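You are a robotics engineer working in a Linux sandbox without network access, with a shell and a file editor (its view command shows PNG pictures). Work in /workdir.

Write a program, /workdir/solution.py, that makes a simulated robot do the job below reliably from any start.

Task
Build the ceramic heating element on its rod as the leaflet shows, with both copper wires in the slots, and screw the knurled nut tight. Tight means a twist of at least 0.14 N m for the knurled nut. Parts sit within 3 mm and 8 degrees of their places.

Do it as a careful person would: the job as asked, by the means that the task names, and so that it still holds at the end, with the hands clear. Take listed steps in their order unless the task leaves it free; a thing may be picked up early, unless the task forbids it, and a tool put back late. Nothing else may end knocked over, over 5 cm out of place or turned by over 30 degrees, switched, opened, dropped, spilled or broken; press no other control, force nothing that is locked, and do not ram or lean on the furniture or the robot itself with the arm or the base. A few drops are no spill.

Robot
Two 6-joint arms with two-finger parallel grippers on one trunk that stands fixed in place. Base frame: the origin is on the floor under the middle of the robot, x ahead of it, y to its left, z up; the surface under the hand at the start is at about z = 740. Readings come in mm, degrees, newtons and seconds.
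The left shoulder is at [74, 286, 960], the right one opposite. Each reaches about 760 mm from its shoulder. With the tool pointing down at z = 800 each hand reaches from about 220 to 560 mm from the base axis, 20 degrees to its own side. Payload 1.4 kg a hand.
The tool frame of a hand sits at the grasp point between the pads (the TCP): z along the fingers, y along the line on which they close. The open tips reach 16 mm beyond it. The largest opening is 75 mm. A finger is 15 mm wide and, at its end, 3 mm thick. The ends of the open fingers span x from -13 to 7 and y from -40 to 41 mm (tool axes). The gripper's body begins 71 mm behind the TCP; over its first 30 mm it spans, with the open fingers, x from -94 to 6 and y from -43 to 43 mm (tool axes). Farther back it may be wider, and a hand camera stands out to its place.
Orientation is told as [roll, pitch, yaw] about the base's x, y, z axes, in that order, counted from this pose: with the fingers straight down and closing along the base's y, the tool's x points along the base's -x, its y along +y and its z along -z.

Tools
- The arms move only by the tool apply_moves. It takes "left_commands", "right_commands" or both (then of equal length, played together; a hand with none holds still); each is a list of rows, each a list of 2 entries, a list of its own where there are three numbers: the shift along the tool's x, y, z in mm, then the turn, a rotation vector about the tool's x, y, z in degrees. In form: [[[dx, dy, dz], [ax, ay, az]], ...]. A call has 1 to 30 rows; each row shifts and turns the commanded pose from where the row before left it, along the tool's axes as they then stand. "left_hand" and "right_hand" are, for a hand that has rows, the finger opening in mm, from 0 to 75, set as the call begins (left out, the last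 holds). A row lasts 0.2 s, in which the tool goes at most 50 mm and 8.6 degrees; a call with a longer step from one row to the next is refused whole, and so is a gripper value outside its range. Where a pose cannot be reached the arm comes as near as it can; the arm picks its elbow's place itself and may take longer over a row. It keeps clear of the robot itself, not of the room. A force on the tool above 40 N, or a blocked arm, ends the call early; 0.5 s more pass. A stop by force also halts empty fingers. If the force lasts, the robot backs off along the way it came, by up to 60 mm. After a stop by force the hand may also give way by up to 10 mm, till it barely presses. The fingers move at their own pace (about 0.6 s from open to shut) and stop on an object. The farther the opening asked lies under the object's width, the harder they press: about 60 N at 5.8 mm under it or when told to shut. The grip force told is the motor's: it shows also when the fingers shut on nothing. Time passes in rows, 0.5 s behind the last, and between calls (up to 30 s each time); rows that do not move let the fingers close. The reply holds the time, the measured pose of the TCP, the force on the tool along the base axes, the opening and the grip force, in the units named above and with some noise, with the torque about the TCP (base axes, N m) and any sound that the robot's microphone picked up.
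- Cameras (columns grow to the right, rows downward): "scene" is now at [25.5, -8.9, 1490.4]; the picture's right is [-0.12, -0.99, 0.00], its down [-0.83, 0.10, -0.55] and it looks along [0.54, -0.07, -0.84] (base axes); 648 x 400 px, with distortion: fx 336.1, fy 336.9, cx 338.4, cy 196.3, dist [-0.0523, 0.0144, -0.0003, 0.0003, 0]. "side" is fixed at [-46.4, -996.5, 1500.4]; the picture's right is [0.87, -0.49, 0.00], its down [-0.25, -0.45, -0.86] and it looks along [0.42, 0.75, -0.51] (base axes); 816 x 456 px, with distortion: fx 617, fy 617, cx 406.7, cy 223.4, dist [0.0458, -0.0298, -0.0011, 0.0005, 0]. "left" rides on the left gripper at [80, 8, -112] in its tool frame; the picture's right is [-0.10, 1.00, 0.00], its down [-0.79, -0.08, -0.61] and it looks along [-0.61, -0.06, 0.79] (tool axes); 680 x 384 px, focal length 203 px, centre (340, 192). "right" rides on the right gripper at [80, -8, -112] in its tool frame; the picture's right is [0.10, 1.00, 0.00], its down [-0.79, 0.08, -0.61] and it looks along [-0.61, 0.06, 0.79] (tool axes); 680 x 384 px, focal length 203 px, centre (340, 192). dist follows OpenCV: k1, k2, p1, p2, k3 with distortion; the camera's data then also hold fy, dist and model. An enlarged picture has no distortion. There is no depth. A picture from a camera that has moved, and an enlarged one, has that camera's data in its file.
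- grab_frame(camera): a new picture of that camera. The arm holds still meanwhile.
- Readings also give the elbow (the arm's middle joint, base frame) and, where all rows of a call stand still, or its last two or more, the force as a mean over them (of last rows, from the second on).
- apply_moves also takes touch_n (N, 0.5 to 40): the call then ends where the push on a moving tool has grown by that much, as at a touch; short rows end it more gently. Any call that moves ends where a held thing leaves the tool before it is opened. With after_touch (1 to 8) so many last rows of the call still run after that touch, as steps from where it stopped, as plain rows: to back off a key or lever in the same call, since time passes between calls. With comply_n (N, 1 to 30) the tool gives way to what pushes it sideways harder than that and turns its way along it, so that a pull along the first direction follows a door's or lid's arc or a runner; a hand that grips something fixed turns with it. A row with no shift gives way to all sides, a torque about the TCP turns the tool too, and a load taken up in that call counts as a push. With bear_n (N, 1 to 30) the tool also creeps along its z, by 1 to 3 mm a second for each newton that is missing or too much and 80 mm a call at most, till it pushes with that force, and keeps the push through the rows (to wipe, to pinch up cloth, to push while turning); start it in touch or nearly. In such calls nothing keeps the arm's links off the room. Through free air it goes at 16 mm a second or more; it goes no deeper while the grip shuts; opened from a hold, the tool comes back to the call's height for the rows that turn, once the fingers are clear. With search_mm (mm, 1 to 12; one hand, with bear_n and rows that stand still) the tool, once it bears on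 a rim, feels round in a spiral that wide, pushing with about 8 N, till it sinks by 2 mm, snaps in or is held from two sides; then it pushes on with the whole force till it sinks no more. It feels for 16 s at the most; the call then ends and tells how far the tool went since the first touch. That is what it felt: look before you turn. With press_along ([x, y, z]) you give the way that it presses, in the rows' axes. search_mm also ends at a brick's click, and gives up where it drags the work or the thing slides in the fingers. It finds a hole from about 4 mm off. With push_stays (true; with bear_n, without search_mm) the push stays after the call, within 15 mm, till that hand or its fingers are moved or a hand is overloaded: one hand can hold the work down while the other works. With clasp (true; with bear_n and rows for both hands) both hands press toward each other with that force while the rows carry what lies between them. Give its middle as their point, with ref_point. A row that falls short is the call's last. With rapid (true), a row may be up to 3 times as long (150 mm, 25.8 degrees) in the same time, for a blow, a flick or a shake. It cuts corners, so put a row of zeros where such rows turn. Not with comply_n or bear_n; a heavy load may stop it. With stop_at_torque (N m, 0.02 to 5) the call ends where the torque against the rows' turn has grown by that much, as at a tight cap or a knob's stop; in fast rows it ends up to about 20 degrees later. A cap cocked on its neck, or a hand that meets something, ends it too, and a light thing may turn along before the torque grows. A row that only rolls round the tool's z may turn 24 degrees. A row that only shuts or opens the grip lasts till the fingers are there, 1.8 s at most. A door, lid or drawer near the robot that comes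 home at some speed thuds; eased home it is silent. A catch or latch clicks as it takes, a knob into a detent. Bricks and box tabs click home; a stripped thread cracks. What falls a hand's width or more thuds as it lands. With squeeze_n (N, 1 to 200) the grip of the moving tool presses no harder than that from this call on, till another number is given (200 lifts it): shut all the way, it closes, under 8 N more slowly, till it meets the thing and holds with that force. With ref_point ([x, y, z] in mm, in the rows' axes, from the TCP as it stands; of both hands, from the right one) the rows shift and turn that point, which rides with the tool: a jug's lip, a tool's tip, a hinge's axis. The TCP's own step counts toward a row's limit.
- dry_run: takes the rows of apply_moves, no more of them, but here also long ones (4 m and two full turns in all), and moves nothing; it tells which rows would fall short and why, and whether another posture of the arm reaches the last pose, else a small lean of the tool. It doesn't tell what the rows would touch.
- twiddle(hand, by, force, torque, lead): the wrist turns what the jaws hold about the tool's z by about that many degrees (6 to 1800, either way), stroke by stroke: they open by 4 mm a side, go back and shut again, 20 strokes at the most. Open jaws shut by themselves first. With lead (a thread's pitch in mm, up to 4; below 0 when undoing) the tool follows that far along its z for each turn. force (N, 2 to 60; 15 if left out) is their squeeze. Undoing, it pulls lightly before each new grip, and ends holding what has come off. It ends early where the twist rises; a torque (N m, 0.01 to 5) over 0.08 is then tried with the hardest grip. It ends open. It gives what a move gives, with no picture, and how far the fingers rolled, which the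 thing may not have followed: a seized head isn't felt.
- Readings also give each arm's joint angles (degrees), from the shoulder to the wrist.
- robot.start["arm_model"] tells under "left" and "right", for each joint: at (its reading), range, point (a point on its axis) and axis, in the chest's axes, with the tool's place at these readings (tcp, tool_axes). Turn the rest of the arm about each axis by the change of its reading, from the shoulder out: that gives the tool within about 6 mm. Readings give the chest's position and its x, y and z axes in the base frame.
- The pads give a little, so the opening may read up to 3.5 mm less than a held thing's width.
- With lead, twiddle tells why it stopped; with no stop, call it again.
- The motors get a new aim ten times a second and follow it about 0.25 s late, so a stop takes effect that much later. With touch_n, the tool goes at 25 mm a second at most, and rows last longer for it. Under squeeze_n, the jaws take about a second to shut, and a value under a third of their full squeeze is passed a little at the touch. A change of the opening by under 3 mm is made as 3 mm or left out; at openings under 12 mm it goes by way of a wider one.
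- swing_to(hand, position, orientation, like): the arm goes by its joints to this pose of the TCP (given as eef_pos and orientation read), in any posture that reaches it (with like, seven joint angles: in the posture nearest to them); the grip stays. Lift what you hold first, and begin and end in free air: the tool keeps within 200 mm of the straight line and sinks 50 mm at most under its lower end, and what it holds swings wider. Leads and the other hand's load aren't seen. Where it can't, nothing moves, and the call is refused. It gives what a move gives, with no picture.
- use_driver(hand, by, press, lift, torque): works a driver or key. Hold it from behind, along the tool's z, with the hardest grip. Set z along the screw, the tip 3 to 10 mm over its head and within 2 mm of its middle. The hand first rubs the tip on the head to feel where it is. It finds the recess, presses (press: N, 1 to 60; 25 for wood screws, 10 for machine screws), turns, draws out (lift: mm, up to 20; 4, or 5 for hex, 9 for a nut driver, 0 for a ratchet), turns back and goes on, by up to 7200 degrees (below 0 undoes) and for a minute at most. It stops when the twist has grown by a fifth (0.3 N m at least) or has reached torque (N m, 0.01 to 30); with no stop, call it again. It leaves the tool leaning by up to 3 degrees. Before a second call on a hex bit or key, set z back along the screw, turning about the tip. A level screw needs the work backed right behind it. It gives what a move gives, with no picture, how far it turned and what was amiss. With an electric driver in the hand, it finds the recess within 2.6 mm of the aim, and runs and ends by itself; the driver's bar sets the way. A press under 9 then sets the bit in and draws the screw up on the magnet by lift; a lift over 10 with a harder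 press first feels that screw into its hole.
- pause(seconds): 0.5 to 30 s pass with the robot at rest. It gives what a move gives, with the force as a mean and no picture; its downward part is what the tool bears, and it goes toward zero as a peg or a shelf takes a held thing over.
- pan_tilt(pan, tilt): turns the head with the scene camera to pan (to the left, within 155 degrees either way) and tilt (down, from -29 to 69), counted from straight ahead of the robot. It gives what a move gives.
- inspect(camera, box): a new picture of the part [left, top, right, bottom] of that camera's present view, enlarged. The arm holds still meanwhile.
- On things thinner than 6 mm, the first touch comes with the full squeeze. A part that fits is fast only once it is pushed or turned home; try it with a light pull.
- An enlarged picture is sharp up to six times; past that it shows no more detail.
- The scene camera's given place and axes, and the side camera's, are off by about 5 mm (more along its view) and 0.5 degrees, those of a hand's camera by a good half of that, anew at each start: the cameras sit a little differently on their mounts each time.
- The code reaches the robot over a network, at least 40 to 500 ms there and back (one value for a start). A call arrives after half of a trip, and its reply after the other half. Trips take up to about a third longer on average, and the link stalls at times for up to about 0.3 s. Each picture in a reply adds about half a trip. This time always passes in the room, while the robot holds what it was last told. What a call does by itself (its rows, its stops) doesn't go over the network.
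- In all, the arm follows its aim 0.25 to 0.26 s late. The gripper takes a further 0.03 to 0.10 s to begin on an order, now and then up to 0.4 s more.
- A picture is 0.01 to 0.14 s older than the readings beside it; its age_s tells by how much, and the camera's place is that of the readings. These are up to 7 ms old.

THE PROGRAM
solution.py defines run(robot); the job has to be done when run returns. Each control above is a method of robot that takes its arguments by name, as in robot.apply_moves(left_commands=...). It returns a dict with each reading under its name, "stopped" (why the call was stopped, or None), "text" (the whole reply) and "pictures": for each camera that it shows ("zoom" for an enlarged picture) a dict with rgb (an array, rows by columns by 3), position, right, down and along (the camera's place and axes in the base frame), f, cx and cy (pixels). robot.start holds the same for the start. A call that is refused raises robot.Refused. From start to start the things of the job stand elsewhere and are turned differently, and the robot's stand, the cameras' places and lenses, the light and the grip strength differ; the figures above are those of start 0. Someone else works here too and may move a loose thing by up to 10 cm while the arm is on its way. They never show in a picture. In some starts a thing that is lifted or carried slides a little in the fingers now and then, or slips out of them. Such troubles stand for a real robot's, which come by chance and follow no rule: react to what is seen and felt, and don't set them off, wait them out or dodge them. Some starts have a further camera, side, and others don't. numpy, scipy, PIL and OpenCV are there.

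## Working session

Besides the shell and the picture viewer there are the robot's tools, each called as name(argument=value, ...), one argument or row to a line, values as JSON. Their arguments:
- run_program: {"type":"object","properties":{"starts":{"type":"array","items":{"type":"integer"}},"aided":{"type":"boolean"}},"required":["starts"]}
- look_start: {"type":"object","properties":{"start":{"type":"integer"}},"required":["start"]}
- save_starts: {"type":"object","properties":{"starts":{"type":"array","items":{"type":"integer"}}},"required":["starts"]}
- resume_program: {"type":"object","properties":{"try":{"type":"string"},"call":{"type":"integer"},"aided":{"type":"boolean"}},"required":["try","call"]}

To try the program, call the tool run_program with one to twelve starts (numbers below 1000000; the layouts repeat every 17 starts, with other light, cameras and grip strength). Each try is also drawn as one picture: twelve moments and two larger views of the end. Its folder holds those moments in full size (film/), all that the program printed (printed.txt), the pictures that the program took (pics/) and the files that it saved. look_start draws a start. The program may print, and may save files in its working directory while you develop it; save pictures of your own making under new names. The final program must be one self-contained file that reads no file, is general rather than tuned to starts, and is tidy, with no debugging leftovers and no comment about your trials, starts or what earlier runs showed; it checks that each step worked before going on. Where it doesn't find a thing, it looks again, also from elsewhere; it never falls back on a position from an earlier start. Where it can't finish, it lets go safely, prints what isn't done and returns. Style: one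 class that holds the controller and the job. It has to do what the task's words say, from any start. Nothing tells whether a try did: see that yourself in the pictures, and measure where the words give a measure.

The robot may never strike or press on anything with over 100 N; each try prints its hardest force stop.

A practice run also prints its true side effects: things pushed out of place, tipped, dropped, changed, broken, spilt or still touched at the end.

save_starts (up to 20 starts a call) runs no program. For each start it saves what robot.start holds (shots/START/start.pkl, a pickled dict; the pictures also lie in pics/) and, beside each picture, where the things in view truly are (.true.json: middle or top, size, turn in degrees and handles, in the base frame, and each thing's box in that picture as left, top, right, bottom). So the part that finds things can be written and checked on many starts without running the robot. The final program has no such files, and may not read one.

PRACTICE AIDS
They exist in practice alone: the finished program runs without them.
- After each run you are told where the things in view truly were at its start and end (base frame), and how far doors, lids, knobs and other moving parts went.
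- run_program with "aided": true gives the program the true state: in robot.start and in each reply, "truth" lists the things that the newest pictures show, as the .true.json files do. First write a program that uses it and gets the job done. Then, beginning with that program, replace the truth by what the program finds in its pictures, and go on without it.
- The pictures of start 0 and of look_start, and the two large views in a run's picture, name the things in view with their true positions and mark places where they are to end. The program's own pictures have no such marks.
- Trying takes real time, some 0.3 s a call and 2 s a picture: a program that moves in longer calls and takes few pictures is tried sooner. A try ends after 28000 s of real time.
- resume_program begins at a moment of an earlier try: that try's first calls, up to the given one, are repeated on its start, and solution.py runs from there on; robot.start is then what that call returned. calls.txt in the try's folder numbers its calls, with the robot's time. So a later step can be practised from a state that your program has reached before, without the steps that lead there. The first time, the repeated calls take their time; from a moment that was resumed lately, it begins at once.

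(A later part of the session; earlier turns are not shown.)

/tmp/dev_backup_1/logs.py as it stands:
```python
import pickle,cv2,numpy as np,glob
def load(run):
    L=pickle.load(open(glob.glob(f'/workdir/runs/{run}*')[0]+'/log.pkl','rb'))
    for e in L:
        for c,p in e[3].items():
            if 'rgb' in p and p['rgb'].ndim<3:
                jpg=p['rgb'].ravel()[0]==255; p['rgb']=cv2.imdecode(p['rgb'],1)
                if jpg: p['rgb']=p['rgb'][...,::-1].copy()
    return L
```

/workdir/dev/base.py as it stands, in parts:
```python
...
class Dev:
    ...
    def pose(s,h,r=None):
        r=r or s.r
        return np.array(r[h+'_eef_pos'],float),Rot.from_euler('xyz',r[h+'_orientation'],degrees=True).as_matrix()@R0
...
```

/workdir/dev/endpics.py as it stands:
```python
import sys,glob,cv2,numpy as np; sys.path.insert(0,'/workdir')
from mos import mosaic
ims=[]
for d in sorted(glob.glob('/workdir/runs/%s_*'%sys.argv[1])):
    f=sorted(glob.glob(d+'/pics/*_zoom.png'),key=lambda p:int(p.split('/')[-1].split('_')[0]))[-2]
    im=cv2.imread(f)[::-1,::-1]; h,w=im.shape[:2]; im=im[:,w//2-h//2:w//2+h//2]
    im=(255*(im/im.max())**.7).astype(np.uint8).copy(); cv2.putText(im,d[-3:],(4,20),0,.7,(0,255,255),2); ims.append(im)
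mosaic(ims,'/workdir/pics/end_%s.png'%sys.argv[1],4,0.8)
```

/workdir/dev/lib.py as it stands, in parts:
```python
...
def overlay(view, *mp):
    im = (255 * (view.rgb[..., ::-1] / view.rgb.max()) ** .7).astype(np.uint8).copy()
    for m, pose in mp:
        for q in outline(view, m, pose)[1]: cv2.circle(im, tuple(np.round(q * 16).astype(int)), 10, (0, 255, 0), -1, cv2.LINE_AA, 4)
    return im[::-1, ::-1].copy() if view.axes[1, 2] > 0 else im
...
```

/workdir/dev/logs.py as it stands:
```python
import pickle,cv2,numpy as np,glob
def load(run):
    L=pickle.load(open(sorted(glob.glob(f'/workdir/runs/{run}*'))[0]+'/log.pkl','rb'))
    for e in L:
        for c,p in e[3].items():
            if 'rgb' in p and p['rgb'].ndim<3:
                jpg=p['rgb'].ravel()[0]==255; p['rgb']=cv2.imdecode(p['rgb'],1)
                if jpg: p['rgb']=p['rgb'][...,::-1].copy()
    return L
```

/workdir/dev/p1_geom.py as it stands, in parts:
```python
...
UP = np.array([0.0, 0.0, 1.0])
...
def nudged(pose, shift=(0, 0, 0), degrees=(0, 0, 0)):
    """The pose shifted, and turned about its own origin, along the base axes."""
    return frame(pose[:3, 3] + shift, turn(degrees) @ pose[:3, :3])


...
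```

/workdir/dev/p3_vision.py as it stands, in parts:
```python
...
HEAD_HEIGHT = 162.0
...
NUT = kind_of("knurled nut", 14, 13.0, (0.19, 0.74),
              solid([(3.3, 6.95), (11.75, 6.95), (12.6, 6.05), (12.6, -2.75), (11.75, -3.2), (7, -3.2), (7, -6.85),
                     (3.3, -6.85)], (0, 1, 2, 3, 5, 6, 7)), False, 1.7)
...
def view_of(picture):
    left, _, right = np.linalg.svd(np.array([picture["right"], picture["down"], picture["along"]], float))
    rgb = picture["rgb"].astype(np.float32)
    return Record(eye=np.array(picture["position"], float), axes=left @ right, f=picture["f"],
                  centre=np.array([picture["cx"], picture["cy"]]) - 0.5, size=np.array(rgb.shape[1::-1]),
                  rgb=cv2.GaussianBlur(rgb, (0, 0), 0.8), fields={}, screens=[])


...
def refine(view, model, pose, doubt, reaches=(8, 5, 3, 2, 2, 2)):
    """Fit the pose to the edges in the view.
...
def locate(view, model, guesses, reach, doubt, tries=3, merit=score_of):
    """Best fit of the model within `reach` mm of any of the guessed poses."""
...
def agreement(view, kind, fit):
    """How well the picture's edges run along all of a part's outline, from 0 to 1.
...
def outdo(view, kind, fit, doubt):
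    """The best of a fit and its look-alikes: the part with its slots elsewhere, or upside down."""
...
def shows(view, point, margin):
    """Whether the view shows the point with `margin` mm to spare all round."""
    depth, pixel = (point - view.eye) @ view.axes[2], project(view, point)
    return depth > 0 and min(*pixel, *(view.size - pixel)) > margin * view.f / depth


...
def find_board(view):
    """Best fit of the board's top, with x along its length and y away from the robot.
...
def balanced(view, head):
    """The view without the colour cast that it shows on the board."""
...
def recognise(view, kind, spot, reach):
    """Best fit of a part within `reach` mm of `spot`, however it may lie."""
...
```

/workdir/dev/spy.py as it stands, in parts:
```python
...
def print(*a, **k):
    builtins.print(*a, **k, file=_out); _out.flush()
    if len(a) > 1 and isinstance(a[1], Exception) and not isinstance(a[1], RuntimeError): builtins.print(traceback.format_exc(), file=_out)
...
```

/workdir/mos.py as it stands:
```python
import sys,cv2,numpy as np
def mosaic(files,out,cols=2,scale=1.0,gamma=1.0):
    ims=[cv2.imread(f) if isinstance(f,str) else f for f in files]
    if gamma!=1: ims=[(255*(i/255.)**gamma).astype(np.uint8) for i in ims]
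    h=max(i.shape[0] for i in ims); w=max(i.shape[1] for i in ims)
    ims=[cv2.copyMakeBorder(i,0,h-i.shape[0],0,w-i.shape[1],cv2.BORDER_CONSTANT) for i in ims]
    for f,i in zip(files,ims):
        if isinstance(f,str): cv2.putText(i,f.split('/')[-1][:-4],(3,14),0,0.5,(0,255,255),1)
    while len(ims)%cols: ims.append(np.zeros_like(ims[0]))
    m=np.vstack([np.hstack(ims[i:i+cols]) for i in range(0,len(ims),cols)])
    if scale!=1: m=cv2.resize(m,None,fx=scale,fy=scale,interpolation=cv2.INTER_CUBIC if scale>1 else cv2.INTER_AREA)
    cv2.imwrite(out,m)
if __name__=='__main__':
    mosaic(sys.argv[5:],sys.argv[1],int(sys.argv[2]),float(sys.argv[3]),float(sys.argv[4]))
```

```bash
cd /workdir && cat dev/p1_geom.py dev/p2_arm.py; cat final.py mk.sh dev/spy.py dev/full.py dev/lib.py dev/callpics.py
```

```text
"""Builds a ceramic heating element: stacks its parts on the rod and screws the knurled nut tight.

The scene camera finds the parts. The hands' cameras fit the parts' known shapes to the edges in enlarged
pictures, so that grasping and threading go by what is seen, not by the arms' readings.
Lengths are in mm and angles in degrees; poses are 4 x 4 matrices in the base frame.
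"""

from functools import partial
from itertools import product
from types import SimpleNamespace as Record

import cv2
import numpy as np
from scipy.spatial.transform import Rotation

UP = np.array([0.0, 0.0, 1.0])


# ---------------------------------------------------------------- poses

def turn(degrees):
    """Rotation matrix of a rotation vector in degrees."""
    return cv2.Rodrigues(np.radians(np.asarray(degrees, float)))[0]


def turn_of(matrix):
    """Rotation vector in degrees of a rotation matrix."""
    return Rotation.from_matrix(matrix[:3, :3]).as_rotvec(degrees=True)


def frame(origin=(0, 0, 0), axes=None):
    """4 x 4 pose from a place and a rotation matrix."""
    pose = np.eye(4)
    pose[:3, 3] = origin
    if axes is not None:
        pose[:3, :3] = axes
    return pose


def spin(degrees):
    return frame(axes=turn([0, 0, degrees]))


def inverse(pose):
    return frame(-pose[:3, :3].T @ pose[:3, 3], pose[:3, :3].T)


def place(pose, points):
    return np.asarray(points, float) @ pose[:3, :3].T + pose[:3, 3]


def nudged(pose, shift=(0, 0, 0), degrees=(0, 0, 0)):
    """The pose shifted, and turned about its own origin, along the base axes."""
    return frame(pose[:3, 3] + shift, turn(degrees) @ pose[:3, :3])


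def difference(pose, other):
    """Shift and turn (base axes) that lead from `other` to `pose`."""
    return np.r_[pose[:3, 3] - other[:3, 3], turn_of(pose[:3, :3] @ other[:3, :3].T)]


def length(vector):
    return np.linalg.norm(vector, axis=-1)


def unit(vector):
    return vector / np.maximum(length(vector), 1e-9)[..., None]


def angle(a, b):
    return np.degrees(np.arccos(np.clip(unit(a) @ unit(b), -1, 1)))


def swing(a, b):
    """Shortest rotation that takes direction a to direction b."""
    axis = np.cross(a, b)
    if length(axis) < 1e-9:
        axis = np.cross(a, [0.6, 0.8, 0.0])
    return turn(unit(axis) * angle(a, b))


def heading(vector):
    return np.degrees(np.arctan2(vector[1], vector[0]))


def wrapped(degrees, period=360.0):
    return (degrees + period / 2) % period - period / 2


def tool_axes(yaw, lean):
    """Axes of a tool that points down, leaned forward along the heading `yaw`."""
    return turn([0, 0, yaw]) @ turn([0, -lean, 0]) @ np.diag([-1.0, 1.0, -1.0])


def route(corners, pace):
    """Poses along straight lines through `corners`, at most `pace` mm and 8 degrees apart."""
    poses = []
    for start, end in zip(corners, corners[1:]):
        way = difference(end, start)
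        count = int(max(length(way[:3]) / pace, length(way[3:]) / 8)) + 1
        poses += [nudged(start, way[:3] * i / count, way[3:] * i / count) for i in range(1, count + 1)]
    return poses


# ---------------------------------------------------------------- arms

SPARE_REACH = 8.0


def arm_of(model, chest):
    """Kinematic data, in the base frame, of the joints that can move."""
    limits = np.array(model["range"], float)
    used = limits[:, 1] > limits[:, 0]
    axes = Rotation.from_matrix(np.array(model["tool_axes"]).T).as_matrix()
    return Record(used=used, limits=limits[used], rest=np.array(model["at"])[used],
                  points=place(chest, model["point"])[used],
                  axes=unit(np.array(model["axis"])[used] @ chest[:3, :3].T),
                  tool=chest @ frame(model["tcp"], axes), offset=np.zeros(3), squint=np.zeros(3))


def chain(arm, joints):
    """Tool poses, joint axes and joint points for rows of joint angles."""
    joints = np.atleast_2d(joints)
    link = np.tile(np.eye(4), (len(joints), 1, 1))
    axes, points = [], []
    for axis, point, moved in zip(arm.axes, arm.points, np.radians(joints - arm.rest).T):
        axes.append(link[:, :3, :3] @ axis)
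        points.append(link[:, :3, :3] @ point + link[:, :3, 3])
        step = np.tile(np.eye(4), (len(joints), 1, 1))
        step[:, :3, :3] = Rotation.from_rotvec(moved[:, None] * axis).as_matrix()
        step[:, :3, 3] = point - step[:, :3, :3] @ point
        link = link @ step
    return link @ arm.tool, np.stack(axes, 1), np.stack(points, 1)


def solve(arm, poses):
    """Joint angles for each pose, and the room that the arm has there.

    That is the least of the joints' degrees from their limits and the mm that it can stretch with some to spare.
    """
    poses = np.reshape(poses, (-1, 4, 4))
    wrist = poses[:, :3, 3] - 150 * poses[:, :3, 2] - arm.points[0]
    joints = np.tile([0.0, 25.0, 100.0, 20.0, 90.0, 0.0], (len(poses), 1))
    joints[:, 0] = np.degrees(np.arctan2(wrist[:, 1], wrist[:, 0]))
    for _ in range(20):
        tool, axes, points = chain(arm, joints)
        twist = Rotation.from_matrix(poses[:, :3, :3] @ tool[:, :3, :3].transpose(0, 2, 1))
        error = np.hstack([poses[:, :3, 3] - tool[:, :3, 3], 200 * twist.as_rotvec()])
        if length(error).max() < 0.01:
            break
        slopes = np.dstack([np.cross(axes, tool[:, None, :3, 3] - points), 200 * axes])
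        normal = slopes @ slopes.transpose(0, 2, 1) + 20 * np.eye(6)
        step = np.degrees(np.linalg.solve(normal, slopes @ error[..., None])[..., 0])
        joints += step / np.maximum(1, np.abs(step).max(1, keepdims=True) / 25)
        joints = np.clip(joints, *arm.limits.T)
    stretch = length(np.diff(arm.points[1:4], axis=0)).sum() - length(points[:, 3] - points[:, 1])
    room = np.c_[joints - arm.limits[:, 0], arm.limits[:, 1] - joints, stretch - SPARE_REACH].min(1)
    return joints, np.where(length(error) < 0.5, room, -99)


def strain(room):
    """The cost of a pose in which the arm has this much room."""
    return np.maximum(0, 25 - room) ** 2 / 90
import glob,re
s=''.join(open(f).read() for f in sorted(glob.glob('/workdir/dev/p[0-9]_*.py')))
s=re.sub(r'\n    def note_(fit|seat|rod|sight)\(self, \*a\): pass\n','',s)
s=re.sub(r' +self\.note_(fit|seat|rod|sight)\(.*\)\n','',s)
open('/workdir/solution.py','w').write(s)
compile(s,'solution.py','exec')
for i,l in enumerate(s.split('\n')):
    if len(l)>120: print('LONG',i+1,l[:60])
print(len(s.split('\n')),'lines')
cat dev/p[0-9]_*.py dev/spy.py "$@" > solution.py


# ================================================================ development harness
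import pickle, builtins, time, traceback
np.set_printoptions(precision=2, suppress=True, linewidth=220)
_out = open('out.txt', 'w')
def print(*a, **k):
    builtins.print(*a, **k, file=_out); _out.flush()
    if len(a) > 1 and isinstance(a[1], Exception) and not isinstance(a[1], RuntimeError): builtins.print(traceback.format_exc(), file=_out)
LOG = []; TRUTH = {}; CUR = Record(t=0)
class Spy:
    def __init__(s, robot):
        s._r = robot; s.start = robot.start; s.Refused = robot.Refused; s.note('start', {}, robot.start)
    def note(s, name, k, r):
        LOG.append((name, k, {a: b for a, b in r.items() if a != 'pictures'},
                    {c: {a: (b if a != 'rgb' else cv2.imencode('.jpg', b[..., ::-1], [1, 96, cv2.IMWRITE_JPEG_SAMPLING_FACTOR, cv2.IMWRITE_JPEG_SAMPLING_FACTOR_444])[1]) for a, b in p.items()} for c, p in r.get('pictures', {}).items()}))
        CUR.t = r.get('t', CUR.t)
        if r.get('stopped'): print('  !! stopped', len(LOG) - 1, name, r['stopped'])
        txt = r.get('text', '')
        for line in txt.split('\n'):
            if 'sound' in line.lower() or 'hear' in line.lower(): print('  !! sound', len(LOG) - 1, line)
        for n in {t['name'] for t in r.get('truth', [])}: TRUTH[n] = [t for t in r['truth'] if t['name'] == n]
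    def __getattr__(s, name):
        def f(**k):
            r = getattr(s._r, name)(**k); s.note(name, k, r); return r
        return f
def truth(name, near=None):
    L = TRUTH.get(name, [])
    if near is not None and L: L = [min(L, key=lambda t: length(np.array(t['centre']) - near))]
    return [(*map(int, t['centre']), int(t['yaw']), t['tilt']) for t in L]
def overlay(view, *mp):
    im = (255 * (view.rgb[..., ::-1] / view.rgb.max()) ** .7).astype(np.uint8).copy()
    for m, pose in mp:
        for q in outline(view, m, pose)[1]: cv2.circle(im, tuple(np.round(q * 16).astype(int)), 10, (0, 255, 0), -1, cv2.LINE_AA, 4)
    return im[::-1, ::-1].copy() if view.axes[1, 2] > 0 else im
def pic(name, view, *mp): cv2.imwrite(f'v{len(LOG) - 1:04d}_{name}.jpg', overlay(view, *mp))
def say(*a): print(f'[{len(LOG) - 1} {CUR.t:.0f}s]', *a)
def save(): pickle.dump(LOG, open('log.pkl', 'wb'))
class Dev(Job):
    def show(s,h,tag=''):
        r=s.readings; say(tag,h[0],s.tool(h)[:3,3],'err',difference(s.tool(h),s.aim[h]),'F',r[h+'_force'],'M',r[h+'_moment'],'gap',r[h+'_finger_gap'],r[h+'_finger_force'])
    def look(s,*a):
        s.view=super().look(*a); return s.view
    def note_sight(s,hand,kind,expected,reach,view,f):
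        pic(kind.name[-4:].strip(),view,(kind.model,f.pose))
        say('sight',hand[0],kind.name[-6:],reach,'sc %.2f ag %.2f'%(f.score,sweep(view,kind.model,f.pose,0,1).score),difference(keep_turn(kind,f.pose,expected),expected).round(1),'grip',place(inverse(view.tool),f.pose[:3,3]).round(1),'gap',s.gap(hand),truth(kind.name,f.pose[:3,3]))
    def note_rod(s,view,model,fit):
        pic('rod',view,(model,fit.pose)); say('  rod fit',round(fit.score,2),difference(fit.pose,s.head).round(1))
    def note_fit(s,view,part,spot):
        if part.score>.4: pic('fit'+part.kind.name[-3:],view,(part.kind.model,part.pose)); say('  found',part.kind.name,round(part.score,2),part.pose[:3,3].round(),'tilt',round(angle(part.pose[:3,2],UP)),truth(part.kind.name,part.pose[:3,3]))
    def note_seat(s,view,fit,seat,offset):
        pic('seat',view,(fit.kind.model,fit.pose)); say('SEAT',fit.kind.name,round(fit.score,2),'off',round(offset,1),difference(fit.pose,seat).round(1),truth(fit.kind.name,seat[:3,3]),truth('element head'))
    def shift_arm(s,hand,d):
        super().shift_arm(hand,d); say('ALIGN',hand,d.round(1),s.arms[hand].offset.round(1))
    def calibrate(s,h):
        n=len(LOG); super().calibrate(h); say('CALIB',h,len(LOG)-n,s.arms[h].squint.round(1))
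    def survey(s,k):
        super().survey(k); say('SURVEY',[(p.kind.name[-4:],*p.pose[:3,3].round().astype(int).tolist()) for p in s.loose])
    def sight_tip(s,hand,*a):
        h=super().sight_tip(hand,*a)
        P=s.view.tool@s.load.grip; T=truth(s.load.kind.name,P[:3,3]); TH=truth('element head')
        rel=s.head[:3,:3]@place(inverse(h),P[:3,3]); z=heading(s.tool(hand)[:3,2])
        say('  tip moved',difference(h,a[0])[:3].round(1),*(('az',round(z),'err(fwd,left,up)',(turn([0,0,-z])@(rel-(np.array(T[0][:3])-TH[0][:3]-[0,0,81]))).round(1),TH[0]) if T and TH else ()))
        return h
    def enter(s,head):
        ok=super().enter(head); say('ENTER',s.load.kind.name,ok,s.underside(head).round(1)); return ok
    def lower(s,hand,*a):
        ok=super().lower(hand,*a); say('  lower',np.round(a,1),ok,s.tool(hand)[:3,3].round(1),'lag',round(s.tool(hand)[2,3]-s.aim[hand][2,3],1),s.readings[hand+'_force']); return ok
    def twist_load(s,d):
        say('  twist load',d); super().twist_load(d)
    def set_down(s):
        say('SET DOWN'); super().set_down()
    def settle(s,hand,*a):
        n=len(LOG); ok=super().settle(hand,*a); say('  settle',len(LOG)-n,ok,difference(s.tool(hand),a[0]).round(1)); return ok
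    def choose_plan(s,kind):
        t=time.time(); p=super().choose_plan(kind); T=p.tool
        say('PLAN',kind.name,p.lie[:3,3].round(),p.hand,'direct' if p.direct else 'REGRASP','yaw',round(heading(T[:3,2])),'lean',round(angle(T[:3,2],-UP)),'cost',round(p.cost,1),(inverse(T)@p.lie)[:3,3].round(),round(time.time()-t,1)); return p
    def sight_nut(s,hand):
        n=super().sight_nut(hand); say('  nut',n.error.round(1),'gap',round(n.gap,2),'Mz',s.twist(hand)); return n
    def feel_twist(s,hand,end,fr):
        n=len(LOG); t=super().feel_twist(hand,end,fr); say('TWIST',round(t,2),'friction',fr,[e[2][hand+'_moment'][2] for e in LOG[n:]]); return t
    def step(s):
        s.snap(); say('STEP',s.stacked); super().step()
    def snap(s):
        d={k:v for k,v in s.__dict__.items() if k not in('robot','view','setbacks')}
        d['readings']={k:v for k,v in d['readings'].items() if k!='pictures'}
        d['lenses']={k:Record(**{a:b for a,b in v.__dict__.items() if a!='rgb'}) for k,v in d['lenses'].items()}
        if s.first_overview: d['first_overview']=Record(**dict(s.first_overview.__dict__,rgb=cv2.imencode('.jpg',s.first_overview.rgb.round().astype(np.uint8),[1,95])[1]))
        pickle.dump(d,open(f'state_{len(LOG)-1:04d}.pkl','wb'))
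    def fingerpic(s,h,tag,span=55):
        T=s.tool(h); v=s.look(h,place(T,[3,0,10]),span); im=(255*(v.rgb[...,::-1]/v.rgb.max())**.6).astype(np.uint8).copy()
        cv2.imwrite(f'v{len(LOG)-1:04d}_{tag}.jpg',im[::-1,::-1]); return v
def restored(robot,blob):
    import base64,zlib
    s=Dev.__new__(Dev); s.__dict__.update(pickle.loads(zlib.decompress(base64.b64decode(blob)))); s.robot=Spy(robot); s.setbacks=(RuntimeError,ValueError,IndexError,cv2.error,robot.Refused)
    K={k.name:k for k in ORDER}
    if s.first_overview: s.first_overview.rgb=cv2.imdecode(s.first_overview.rgb,1).astype(np.float32)
    for p in s.loose+s.not_found+[f.part for f in s.failed_grasps]+[s.load]*bool(s.load): p.kind=K[p.kind.name]
    return s
def finish(s,f):
    try: f()
    except Exception: print(traceback.format_exc())
    s.report(); say('END'); save()
def run(robot):
    s=Dev(Spy(robot)); finish(s,s.work)
import sys; sys.path.insert(0,'/workdir/dev'); sys.path.insert(0,'/workdir')
from logs import *; from mos import mosaic
import glob as _g
exec(compile(''.join(open(_f).read() for _f in sorted(_g.glob('/workdir/dev/p[0-9]_*.py'))),'/workdir/solution.py','exec'))
np.set_printoptions(precision=2,suppress=True,linewidth=220)
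def overlay(view, *mp):
    im = (255 * (view.rgb[..., ::-1] / view.rgb.max()) ** .7).astype(np.uint8).copy()
    for m, pose in mp:
        for q in outline(view, m, pose)[1]: cv2.circle(im, tuple(np.round(q * 16).astype(int)), 10, (0, 255, 0), -1, cv2.LINE_AA, 4)
    return im[::-1, ::-1].copy() if view.axes[1, 2] > 0 else im
def tool_at(L,i,h):
    r=[e[2] for e in L[:i+1] if h+'_eef_pos' in e[2]][-1]
    return frame(r[h+'_eef_pos'],Rotation.from_euler('xyz',r[h+'_orientation'],degrees=True).as_matrix()@np.diag([-1,1,-1.]))
def true_at(L,i,name):
    for e in L[i::-1]:
        T=[t for t in e[2].get('truth',[]) if t['name']==name]
        if T: return T
def replay(L):
    """commanded poses after each call"""
    s=L[0][2]; chest=frame(s['chest position'],np.array(s['chest axes']).T)
    arms={h:arm_of(s['arm_model'][h],chest) for h in ('left','right')}
    aim={h:tool_at(L,0,h) for h in arms}; out=[]
    for i,e in enumerate(L):
        rows={}
        for h in arms:
            if e[0]=='apply_moves' and h+'_commands' in e[1]:
                rows[h]=[]
                for d,w in e[1][h+'_commands']: aim[h]=aim[h]@frame(d,turn(w)); rows[h].append(aim[h])
                if e[2]['stopped']: aim[h]=tool_at(L,i,h)
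        out.append(rows)
    return arms,out
import sys,glob,cv2,json,numpy as np; sys.path.insert(0,'/workdir')
from mos import mosaic
ims=[]; d='/workdir/runs/'+sys.argv[1]; want=[int(a) for a in sys.argv[2:]]
F=sorted(glob.glob(d+'/pics/*_zoom.png'),key=lambda p:int(p.split('/')[-1].split('_')[0])); n=0
for l in open(d+'/calls.txt'):
    l=l.split()
    if l[3]=='inspect':
        n+=1
        if int(l[0]) in want:
            J=json.load(open(F[n-1][:-3]+'json')); print(l[0],l[1],{k:np.round(J[k],2).tolist() for k in('position','along') if k in J} or J)
            im=cv2.imread(F[n-1]); im=im[::-1,::-1] if J.get('down',[0,0,1])[2]>0 else im
            im=(255*(im/im.max())**.7).astype(np.uint8).copy(); cv2.putText(im,l[0],(4,24),0,.75,(0,255,255),2); ims.append(im)
mosaic(ims,'/workdir/pics/m1.png',2,0.85)
```

```bash
cd /workdir && cat runs/050_start366/printed.txt; sed -n '285,445p' runs/050_start366/calls.txt | cut -c1-150; ls runs/050_start366 runs/050_start366/pics | head -30; cat dev/drop.py dev/first.py; cat blob.py | head -30
```

```text
Setback: the knurled nut is not in the fingers
Setback: the knurled nut is not where it was
Setback: the knurled nut is not where it was
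Setback: the knurled nut is not where it was
Setback: the knurled nut is not where it was
Setback: the right hand fell short
Setback: the knurled nut is not where it was
Setback: the right hand fell short
Setback: the right hand fell short
Not done: put on the knurled nut, tighten the nut.
285 651.6 s apply_moves
286 651.8 s inspect
287 652.7 s dry_run
288 657.5 s apply_moves
289 657.8 s inspect
290 659.2 s apply_moves
291 663.0 s apply_moves
292 666.8 s apply_moves
293 667.1 s inspect
294 668.6 s apply_moves
295 672.4 s apply_moves
296 672.6 s inspect
297 676.6 s apply_moves
298 680.4 s apply_moves
299 684.1 s apply_moves
300 687.9 s apply_moves
301 691.7 s apply_moves
302 695.5 s apply_moves
303 695.7 s inspect
304 699.7 s apply_moves
305 703.4 s apply_moves
306 707.2 s apply_moves
307 711.0 s apply_moves
308 714.7 s apply_moves
309 718.5 s apply_moves
310 722.3 s apply_moves
311 722.5 s inspect
312 726.3 s apply_moves
313 728.1 s apply_moves
314 729.9 s pause
315 730.8 s apply_moves
316 732.2 s apply_moves
317 733.5 s apply_moves
318 736.5 s apply_moves
319 736.8 s inspect
320 737.2 s inspect
321 738.1 s inspect
322 738.5 s inspect
323 738.9 s inspect
324 739.3 s inspect
325 740.5 s inspect
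326 741.4 s inspect
327 741.8 s inspect
328 742.6 s inspect
329 743.5 s inspect
330 743.9 s inspect
331 744.3 s inspect
332 744.7 s inspect
333 745.6 s inspect
334 746.1 s inspect
335 748.5 s inspect
336 748.9 s inspect
337 749.7 s inspect
338 750.1 s inspect
339 753.0 s dry_run
340 757.7 s apply_moves
341 758.0 s inspect
342 760.0 s pause
343 761.0 s apply_moves
344 762.0 s apply_moves
345 762.9 s apply_moves
346 766.1 s apply_moves
347 766.4 s inspect
348 767.0 s inspect
349 767.8 s inspect
350 768.2 s inspect
351 768.6 s inspect
352 769.0 s inspect
353 770.6 s inspect
354 771.0 s inspect
355 771.4 s inspect
356 771.8 s inspect
357 772.6 s inspect
358 773.5 s inspect
359 774.0 s inspect
360 774.5 s inspect
361 775.5 s inspect
362 776.9 s inspect
363 778.7 s inspect
364 779.1 s inspect
365 779.5 s inspect
366 779.9 s inspect
367 780.2 s inspect
368 782.9 s dry_run
369 787.7 s apply_moves
370 788.0 s inspect
371 790.0 s pause
372 790.9 s apply_moves
373 791.9 s apply_moves
374 793.0 s apply_moves
375 796.1 s apply_moves
376 796.4 s inspect
377 796.8 s inspect
378 797.7 s inspect
379 798.1 s inspect
380 798.5 s inspect
381 798.9 s inspect
382 800.4 s inspect
383 800.8 s inspect
384 801.7 s inspect
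385 802.1 s inspect
386 802.5 s inspect
387 802.9 s inspect
388 803.3 s inspect
389 803.7 s inspect
390 804.1 s inspect
391 805.1 s inspect
392 805.5 s inspect
393 806.4 s inspect
394 807.6 s inspect
395 808.9 s inspect
396 809.7 s inspect
397 812.2 s apply_moves
398 812.4 s inspect
399 813.2 s inspect
400 813.6 s inspect
401 814.0 s inspect
402 814.4 s inspect
403 814.8 s inspect
404 815.2 s inspect
405 816.0 s inspect
406 816.4 s inspect
407 816.8 s inspect
408 817.2 s inspect
409 817.6 s inspect
410 818.4 s inspect
411 819.3 s inspect
412 821.8 s apply_moves
413 824.6 s apply_moves
414 824.9 s inspect
415 825.7 s inspect
416 826.1 s inspect
417 827.0 s inspect
418 828.0 s inspect
419 828.4 s inspect
420 828.8 s inspect
421 829.2 s inspect
422 829.6 s inspect
423 830.0 s inspect
424 830.4 s inspect
425 831.3 s inspect
426 831.7 s inspect
427 832.1 s inspect
428 834.7 s dry_run
429 840.9 s apply_moves
430 841.2 s inspect
431 843.2 s apply_moves
432 844.5 s apply_moves
433 848.3 s apply_moves
434 852.1 s apply_moves
435 855.8 s apply_moves
436 859.6 s apply_moves
437 863.4 s apply_moves
438 867.1 s apply_moves
439 870.9 s apply_moves
440 871.1 s inspect
441 873.1 s pause
442 874.1 s apply_moves
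443 875.6 s apply_moves
444 877.6 s apply_moves
445 881.0 s apply_moves
runs/050_start366:
calls.txt
film
film.png
pics
printed.txt
solution.py

runs/050_start366/pics:
000_left.json
000_left.png
000_right.json
000_right.png
000_scene.json
000_scene.png
000_side.json
000_side.png
005_scene.json
005_scene.png
006_zoom.json
006_zoom.png
007_zoom.json
007_zoom.png
008_zoom.json
008_zoom.png
009_zoom.json
009_zoom.png
010_zoom.json
010_zoom.png
012_zoom.json
class Drop(Dev):
    dropped=set()
    def thread(s):
        if s.stacked in s.dropped or s.stacked==2: return super().thread()
        s.dropped.add(s.stacked); orig=s.lead
        def lead(hand,poses,**o):
            k=RNG.integers(0,len(poses)-1)
            if k: orig(hand,poses[:k])
            s.follow(hand,poses[k:k+4],2*s.load.kind.radius+8)
            raise RuntimeError(f'DROP {s.load.kind.name} row {k} of {len(poses)} at {poses[k][:3,3].round()}')
        s.lead=lead
        try: s.travel(s.load.hand,s.over_rod(s.head,32))
        finally: del s.lead
    def tighten(s): s.tight=True
def run(robot):
    global RNG
    RNG=np.random.default_rng(int(abs(sum(robot.start['pictures']['scene']['position']))*100))
    s=Drop(Spy(robot)); finish(s,s.work)
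class Done(BaseException): pass
class First(Dev):
    def step(s):
        if s.stacked: raise Done
        super().step()
    def release(s,hand,o):
        s.look(hand,s.tool(hand)[:3,3],90); say('RELEASE',truth('cold spacer'),truth('element head'),s.load.grip[:3,3].round(1),round(angle(s.load.grip[:3,2],-UP)))
        super().release(hand,o)
def run(robot):
    s=First(Spy(robot))
    try: finish(s,s.work)
    except Done: save()
import sys,base64,zlib
open('/workdir/dev/blob.py','w').write('BLOB=%r\n'%base64.b64encode(zlib.compress(open(sys.argv[1],'rb').read())).decode())
```

```bash
cd /workdir && python3 dev/endpics.py 050; ls -la pics/end_050.png
```

```text
-rw-r--r-- 1 agent agent 1692774 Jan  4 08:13 pics/end_050.png
```

View /workdir/pics/end_050.png

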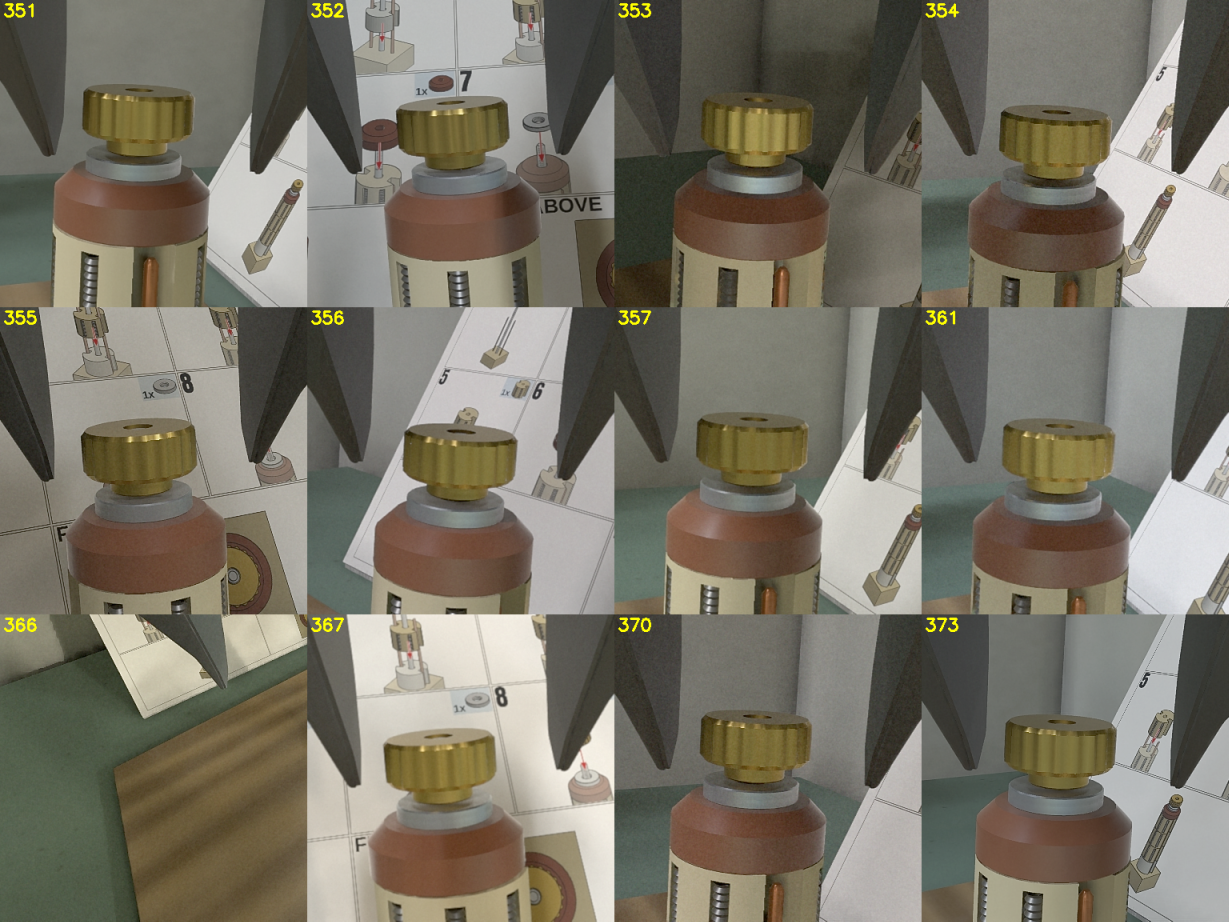

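```bash
cd /workdir && python3 dev/callpics.py 050_start366 289 296 311 341 370 430 440 502
```

```text
289 657.8 {'position': [443.2, -126.5, 873.6], 'along': [0.21, -0.85, -0.48]}
296 672.6 {'position': [437.2, -119.4, 825.6], 'along': [0.22, -0.87, -0.45]}
311 722.5 {'position': [443.0, -125.9, 821.1], 'along': [0.22, -0.87, -0.44]}
341 758.0 {'position': [425.3, -153.5, 903.6], 'along': [0.19, -0.68, -0.71]}
370 788.0 {'position': [424.4, -154.0, 904.4], 'along': [0.19, -0.68, -0.71]}
430 841.2 {'position': [403.7, -152.2, 900.0], 'along': [0.18, -0.7, -0.69]}
440 871.1 {'position': [425.8, -163.5, 854.2], 'along': [0.17, -0.68, -0.71]}
502 926.0 {'position': [402.4, -152.7, 900.1], 'along': [0.19, -0.7, -0.69]}
```

View /workdir/pics/m1.png

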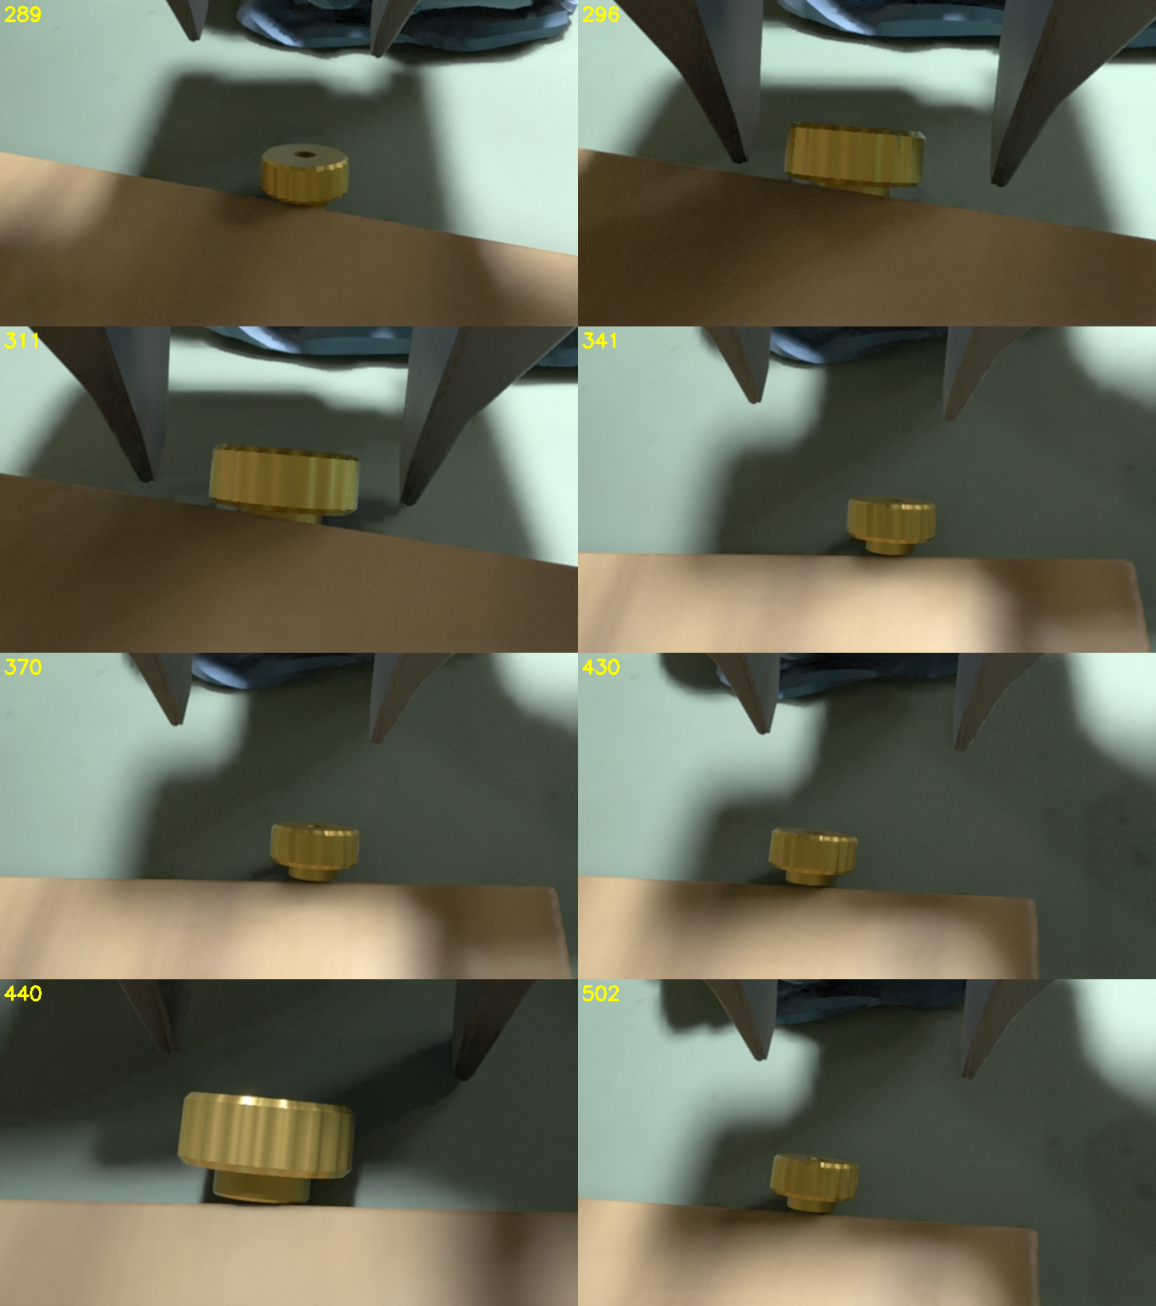

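```bash
cd /workdir && cat > dev/runpics.py <<'EOF'
from lib import *
import glob, json
def zooms(run):
    d='/workdir/runs/'+run
    F=sorted(glob.glob(d+'/pics/*_zoom.png'),key=lambda p:int(p.split('/')[-1].split('_')[0])); n=0; out={}
    for l in open(d+'/calls.txt'):
        l=l.split()
        if l[3]=='inspect':
            n+=1
            if n<=len(F): out[int(l[0])]=F[n-1]
    return out
def vload(p):
    J=json.load(open(p[:-3]+'json')); J['rgb']=cv2.imread(p)[...,::-1]; return view_of(J)
EOF
cat > dev/t70.py <<'EOF'
from runpics import *
Z=zooms('050_start366')
first=min(Z); v=vload(Z[first]); b=find_board(v); head=nudged(b.pose,UP*HEAD_HEIGHT); print(b.score,head[:3,3])
nut=np.array([453,-229,751.])
ims=[]
for c in range(321,339):
    v=vload(Z[c])
    if shows(v,nut,42):
        v=balanced(v,head); f=recognise(v,NUT,nut+[0,0,14],24); print(c,f.score,f.pose[:3,3],f.pose[:3,2]); ims.append(overlay(v,(NUT.model,f.pose))); sf=f
for c in (341,370,430,440,502):
    v=vload(Z[c])
    g=sf.pose.copy(); g[:3,3]=nut
    f=locate(v,NUT.model,[g],30,(20,5)); f2=outdo(v,NUT,f,(20,5))
    print(c,'locate',round(f.score,2),f.pose[:3,3],f.pose[:3,2],'outdo',round(f2.score,2),f2.pose[:3,2])
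    ims.append(overlay(v,(NUT.model,f2.pose)))
    r=recognise(v,NUT,nut,30); rr=refine(v,NUT.model,r.pose,(20,5)); print('   recognise',round(r.score,2),r.pose[:3,3],r.pose[:3,2],'score',round(rr.score,2),'agree',round(agreement(v,NUT,rr),2))
    ims.append(overlay(v,(NUT.model,rr.pose)))
mosaic(ims,'/workdir/pics/m1.png',3,0.7)
EOF
cd dev && python3 t70.py
```

```text
0.2564965784549713 [526.  44. 914.]
324 0.6011987190791674 [ 451.22 -233.25  764.84] [-0.1  -0.85  0.51]
341 locate 0.62 [ 450.35 -229.    745.72] [-0.08 -0.84  0.54] outdo 0.62 [-0.08 -0.84  0.54]
   recognise 0.36 [ 450.41 -229.24  745.25] [-0.08 -0.84  0.54] score 0.62 agree 0.48
370 locate 0.66 [ 450.2  -229.02  745.89] [-0.08 -0.84  0.53] outdo 0.66 [-0.08 -0.84  0.53]
   recognise 0.11 [ 449.55 -225.69  748.97] [-0.03 -0.93  0.36] score 0.48 agree 0.26
430 locate 0.65 [ 450.45 -232.42  743.62] [-0.09 -0.84  0.54] outdo 0.65 [-0.09 -0.84  0.54]
   recognise 0.17 [ 450.45 -231.55  743.36] [-0.07 -0.91  0.4 ] score 0.46 agree 0.41
440 locate 0.66 [ 455.44 -229.01  745.56] [-0.09 -0.83  0.55] outdo 0.66 [-0.09 -0.83  0.55]
   recognise -0.28 [ 468.87 -245.92  778.02] [-0.84 -0.54 -0.01] score 0.0 agree 0.13
502 locate 0.64 [ 450.6  -232.71  743.96] [-0.09 -0.84  0.54] outdo 0.64 [-0.09 -0.84  0.54]
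   recognise 0.22 [ 448.29 -229.58  749.76] [-0.1  -0.88  0.46] score 0.45 agree 0.41
```

```bash
cd /workdir && sh mk.sh dev/full.py && python3 -c "compile(open('solution.py').read(),'s','exec')" && cat dev/chk.py
```

```text
import sys,glob,pickle,re,numpy as np
for d in sorted(glob.glob('/workdir/runs/'+sys.argv[1]+'*')):
    L=pickle.load(open(d+'/log.pkl','rb')); last={}; shirt=[]
    for i,e in enumerate(L):
        T=e[2].get('truth',[])
        for n in {t['name'] for t in T}: last[n]=[t for t in T if t['name']==n]
        for t in T:
            if t['name']=='blue t-shirt' and (not shirt or shirt[-1][1]!=t['centre']): shirt.append((i,t['centre']))
    txt=open(d+'/out.txt').read(); h=last['element head'][0]
    print(d.split('/')[-1],'head yaw',h['yaw'],[(n[-4:],int(t['centre'][2]),t['tilt'])+((int((t['yaw']-h['yaw']+90)%180-90),) if n[0] in 'cw' else ()) for n in ('cold spacer','wound bobbin','end disc','thick washer','knurled nut') for t in last[n]].__repr__().replace("'",'').replace(', ',','),re.findall(r'TWIST (\S+)',txt)[-1:], [(i,(np.array(c)-shirt[0][1]).tolist()) for i,c in shirt[1:4]])
```

run_program(
  starts=[366,373],
  aided=true,
)

```text
start 366: the program ran to its end; ended at 1392 s after 704 calls; force stops 0; side effects: none; picture: runs/051_start366/film.png
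truly, at the start (base frame, mm): cold spacer middle [415.0, 204.0, 763.0], turned 168.0 degrees; wound bobbin middle [639.0, 39.0, 766.0], turned 137.0 degrees; wound bobbin middle [401.0, 139.0, 766.0], turned 95.0 degrees; wound bobbin middle [622.0, -62.0, 766.0], turned 75.0 degrees; end disc middle [550.0, -160.0, 767.0], turned -90.0 degrees; thick washer middle [460.0, -60.0, 763.0], turned -90.0 degrees; knurled nut middle [466.0, -231.0, 749.0], turned -84.0 degrees; element head middle [520.0, 50.0, 833.0], turned -90.0 degrees; blue t-shirt middle [472.0, -398.0, 784.0], its own corners (two of the hem, then the upper outer ends) [[378.0, -406.0, 743.0], [482.0, -379.0, 742.0], [391.0, -526.0, 752.0], [403.0, -338.0, 741.0]], the middle of its top edge [582.0, -429.0, 744.0], 12% lying open; element kit board middle [520.0, 50.0, 754.0], turned -90.0 degrees; folded blue t-shirt middle [381.0, -752.0, 769.0], turned -89.0 degrees; folded blue t-shirt middle [387.0, -748.0, 749.0], turned -91.0 degrees
truly, at the end (base frame, mm): cold spacer middle [519.0, 50.0, 789.0], turned -92.0 degrees; wound bobbin middle [519.0, 50.0, 870.0], turned 87.0 degrees; wound bobbin middle [519.0, 50.0, 814.0], turned 89.0 degrees; wound bobbin middle [519.0, 50.0, 842.0], turned 87.0 degrees; end disc middle [520.0, 49.0, 890.0], turned -45.0 degrees; thick washer middle [520.0, 49.0, 898.0], turned -126.0 degrees; knurled nut middle [520.0, 50.0, 908.0], turned -26.0 degrees; blue t-shirt middle [472.0, -398.0, 784.0], its own corners (two of the hem, then the upper outer ends) [[378.0, -406.0, 743.0], [482.0, -379.0, 742.0], [391.0, -526.0, 752.0], [403.0, -338.0, 741.0]], the middle of its top edge [582.0, -429.0, 744.0], 12% lying open

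start 373: the program ran to its end; ended at 1148 s after 602 calls; force stops 0; side effects: none; picture: runs/051_start373/film.png
truly, at the start (base frame, mm): cold spacer middle [659.0, 27.0, 759.0], turned -62.0 degrees; wound bobbin middle [554.0, 206.0, 766.0], turned -111.0 degrees; wound bobbin middle [399.0, 154.0, 766.0], turned 72.0 degrees; wound bobbin middle [468.0, 249.0, 754.0], turned -129.0 degrees; end disc middle [550.0, -260.0, 767.0], turned -90.0 degrees; thick washer middle [460.0, -160.0, 763.0], turned -90.0 degrees; knurled nut middle [496.0, -330.0, 752.0], turned -4.0 degrees; blue t-shirt middle [472.0, -498.0, 784.0], its own corners (two of the hem, then the upper outer ends) [[378.0, -506.0, 743.0], [482.0, -479.0, 742.0], [391.0, -626.0, 752.0], [403.0, -438.0, 741.0]], the middle of its top edge [582.0, -529.0, 744.0], 12% lying open; folded blue t-shirt middle [381.0, -852.0, 769.0], turned -89.0 degrees; folded blue t-shirt middle [387.0, -848.0, 749.0], turned -91.0 degrees
truly, at the end (base frame, mm): cold spacer middle [520.0, -51.0, 789.0], turned 93.0 degrees; wound bobbin middle [519.0, -50.0, 842.0], turned -91.0 degrees; wound bobbin middle [520.0, -51.0, 814.0], turned 89.0 degrees; wound bobbin middle [519.0, -50.0, 870.0], turned -91.0 degrees; end disc middle [520.0, -50.0, 890.0], turned -91.0 degrees; thick washer middle [520.0, -50.0, 898.0], turned -61.0 degrees; knurled nut middle [520.0, -50.0, 908.0], turned -168.0 degrees; blue t-shirt middle [472.0, -497.0, 782.0], its own corners (two of the hem, then the upper outer ends) [[378.0, -506.0, 743.0], [482.0, -479.0, 742.0], [391.0, -627.0, 752.0], [403.0, -438.0, 741.0]], the middle of its top edge [582.0, -529.0, 744.0], 12% lying open
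```

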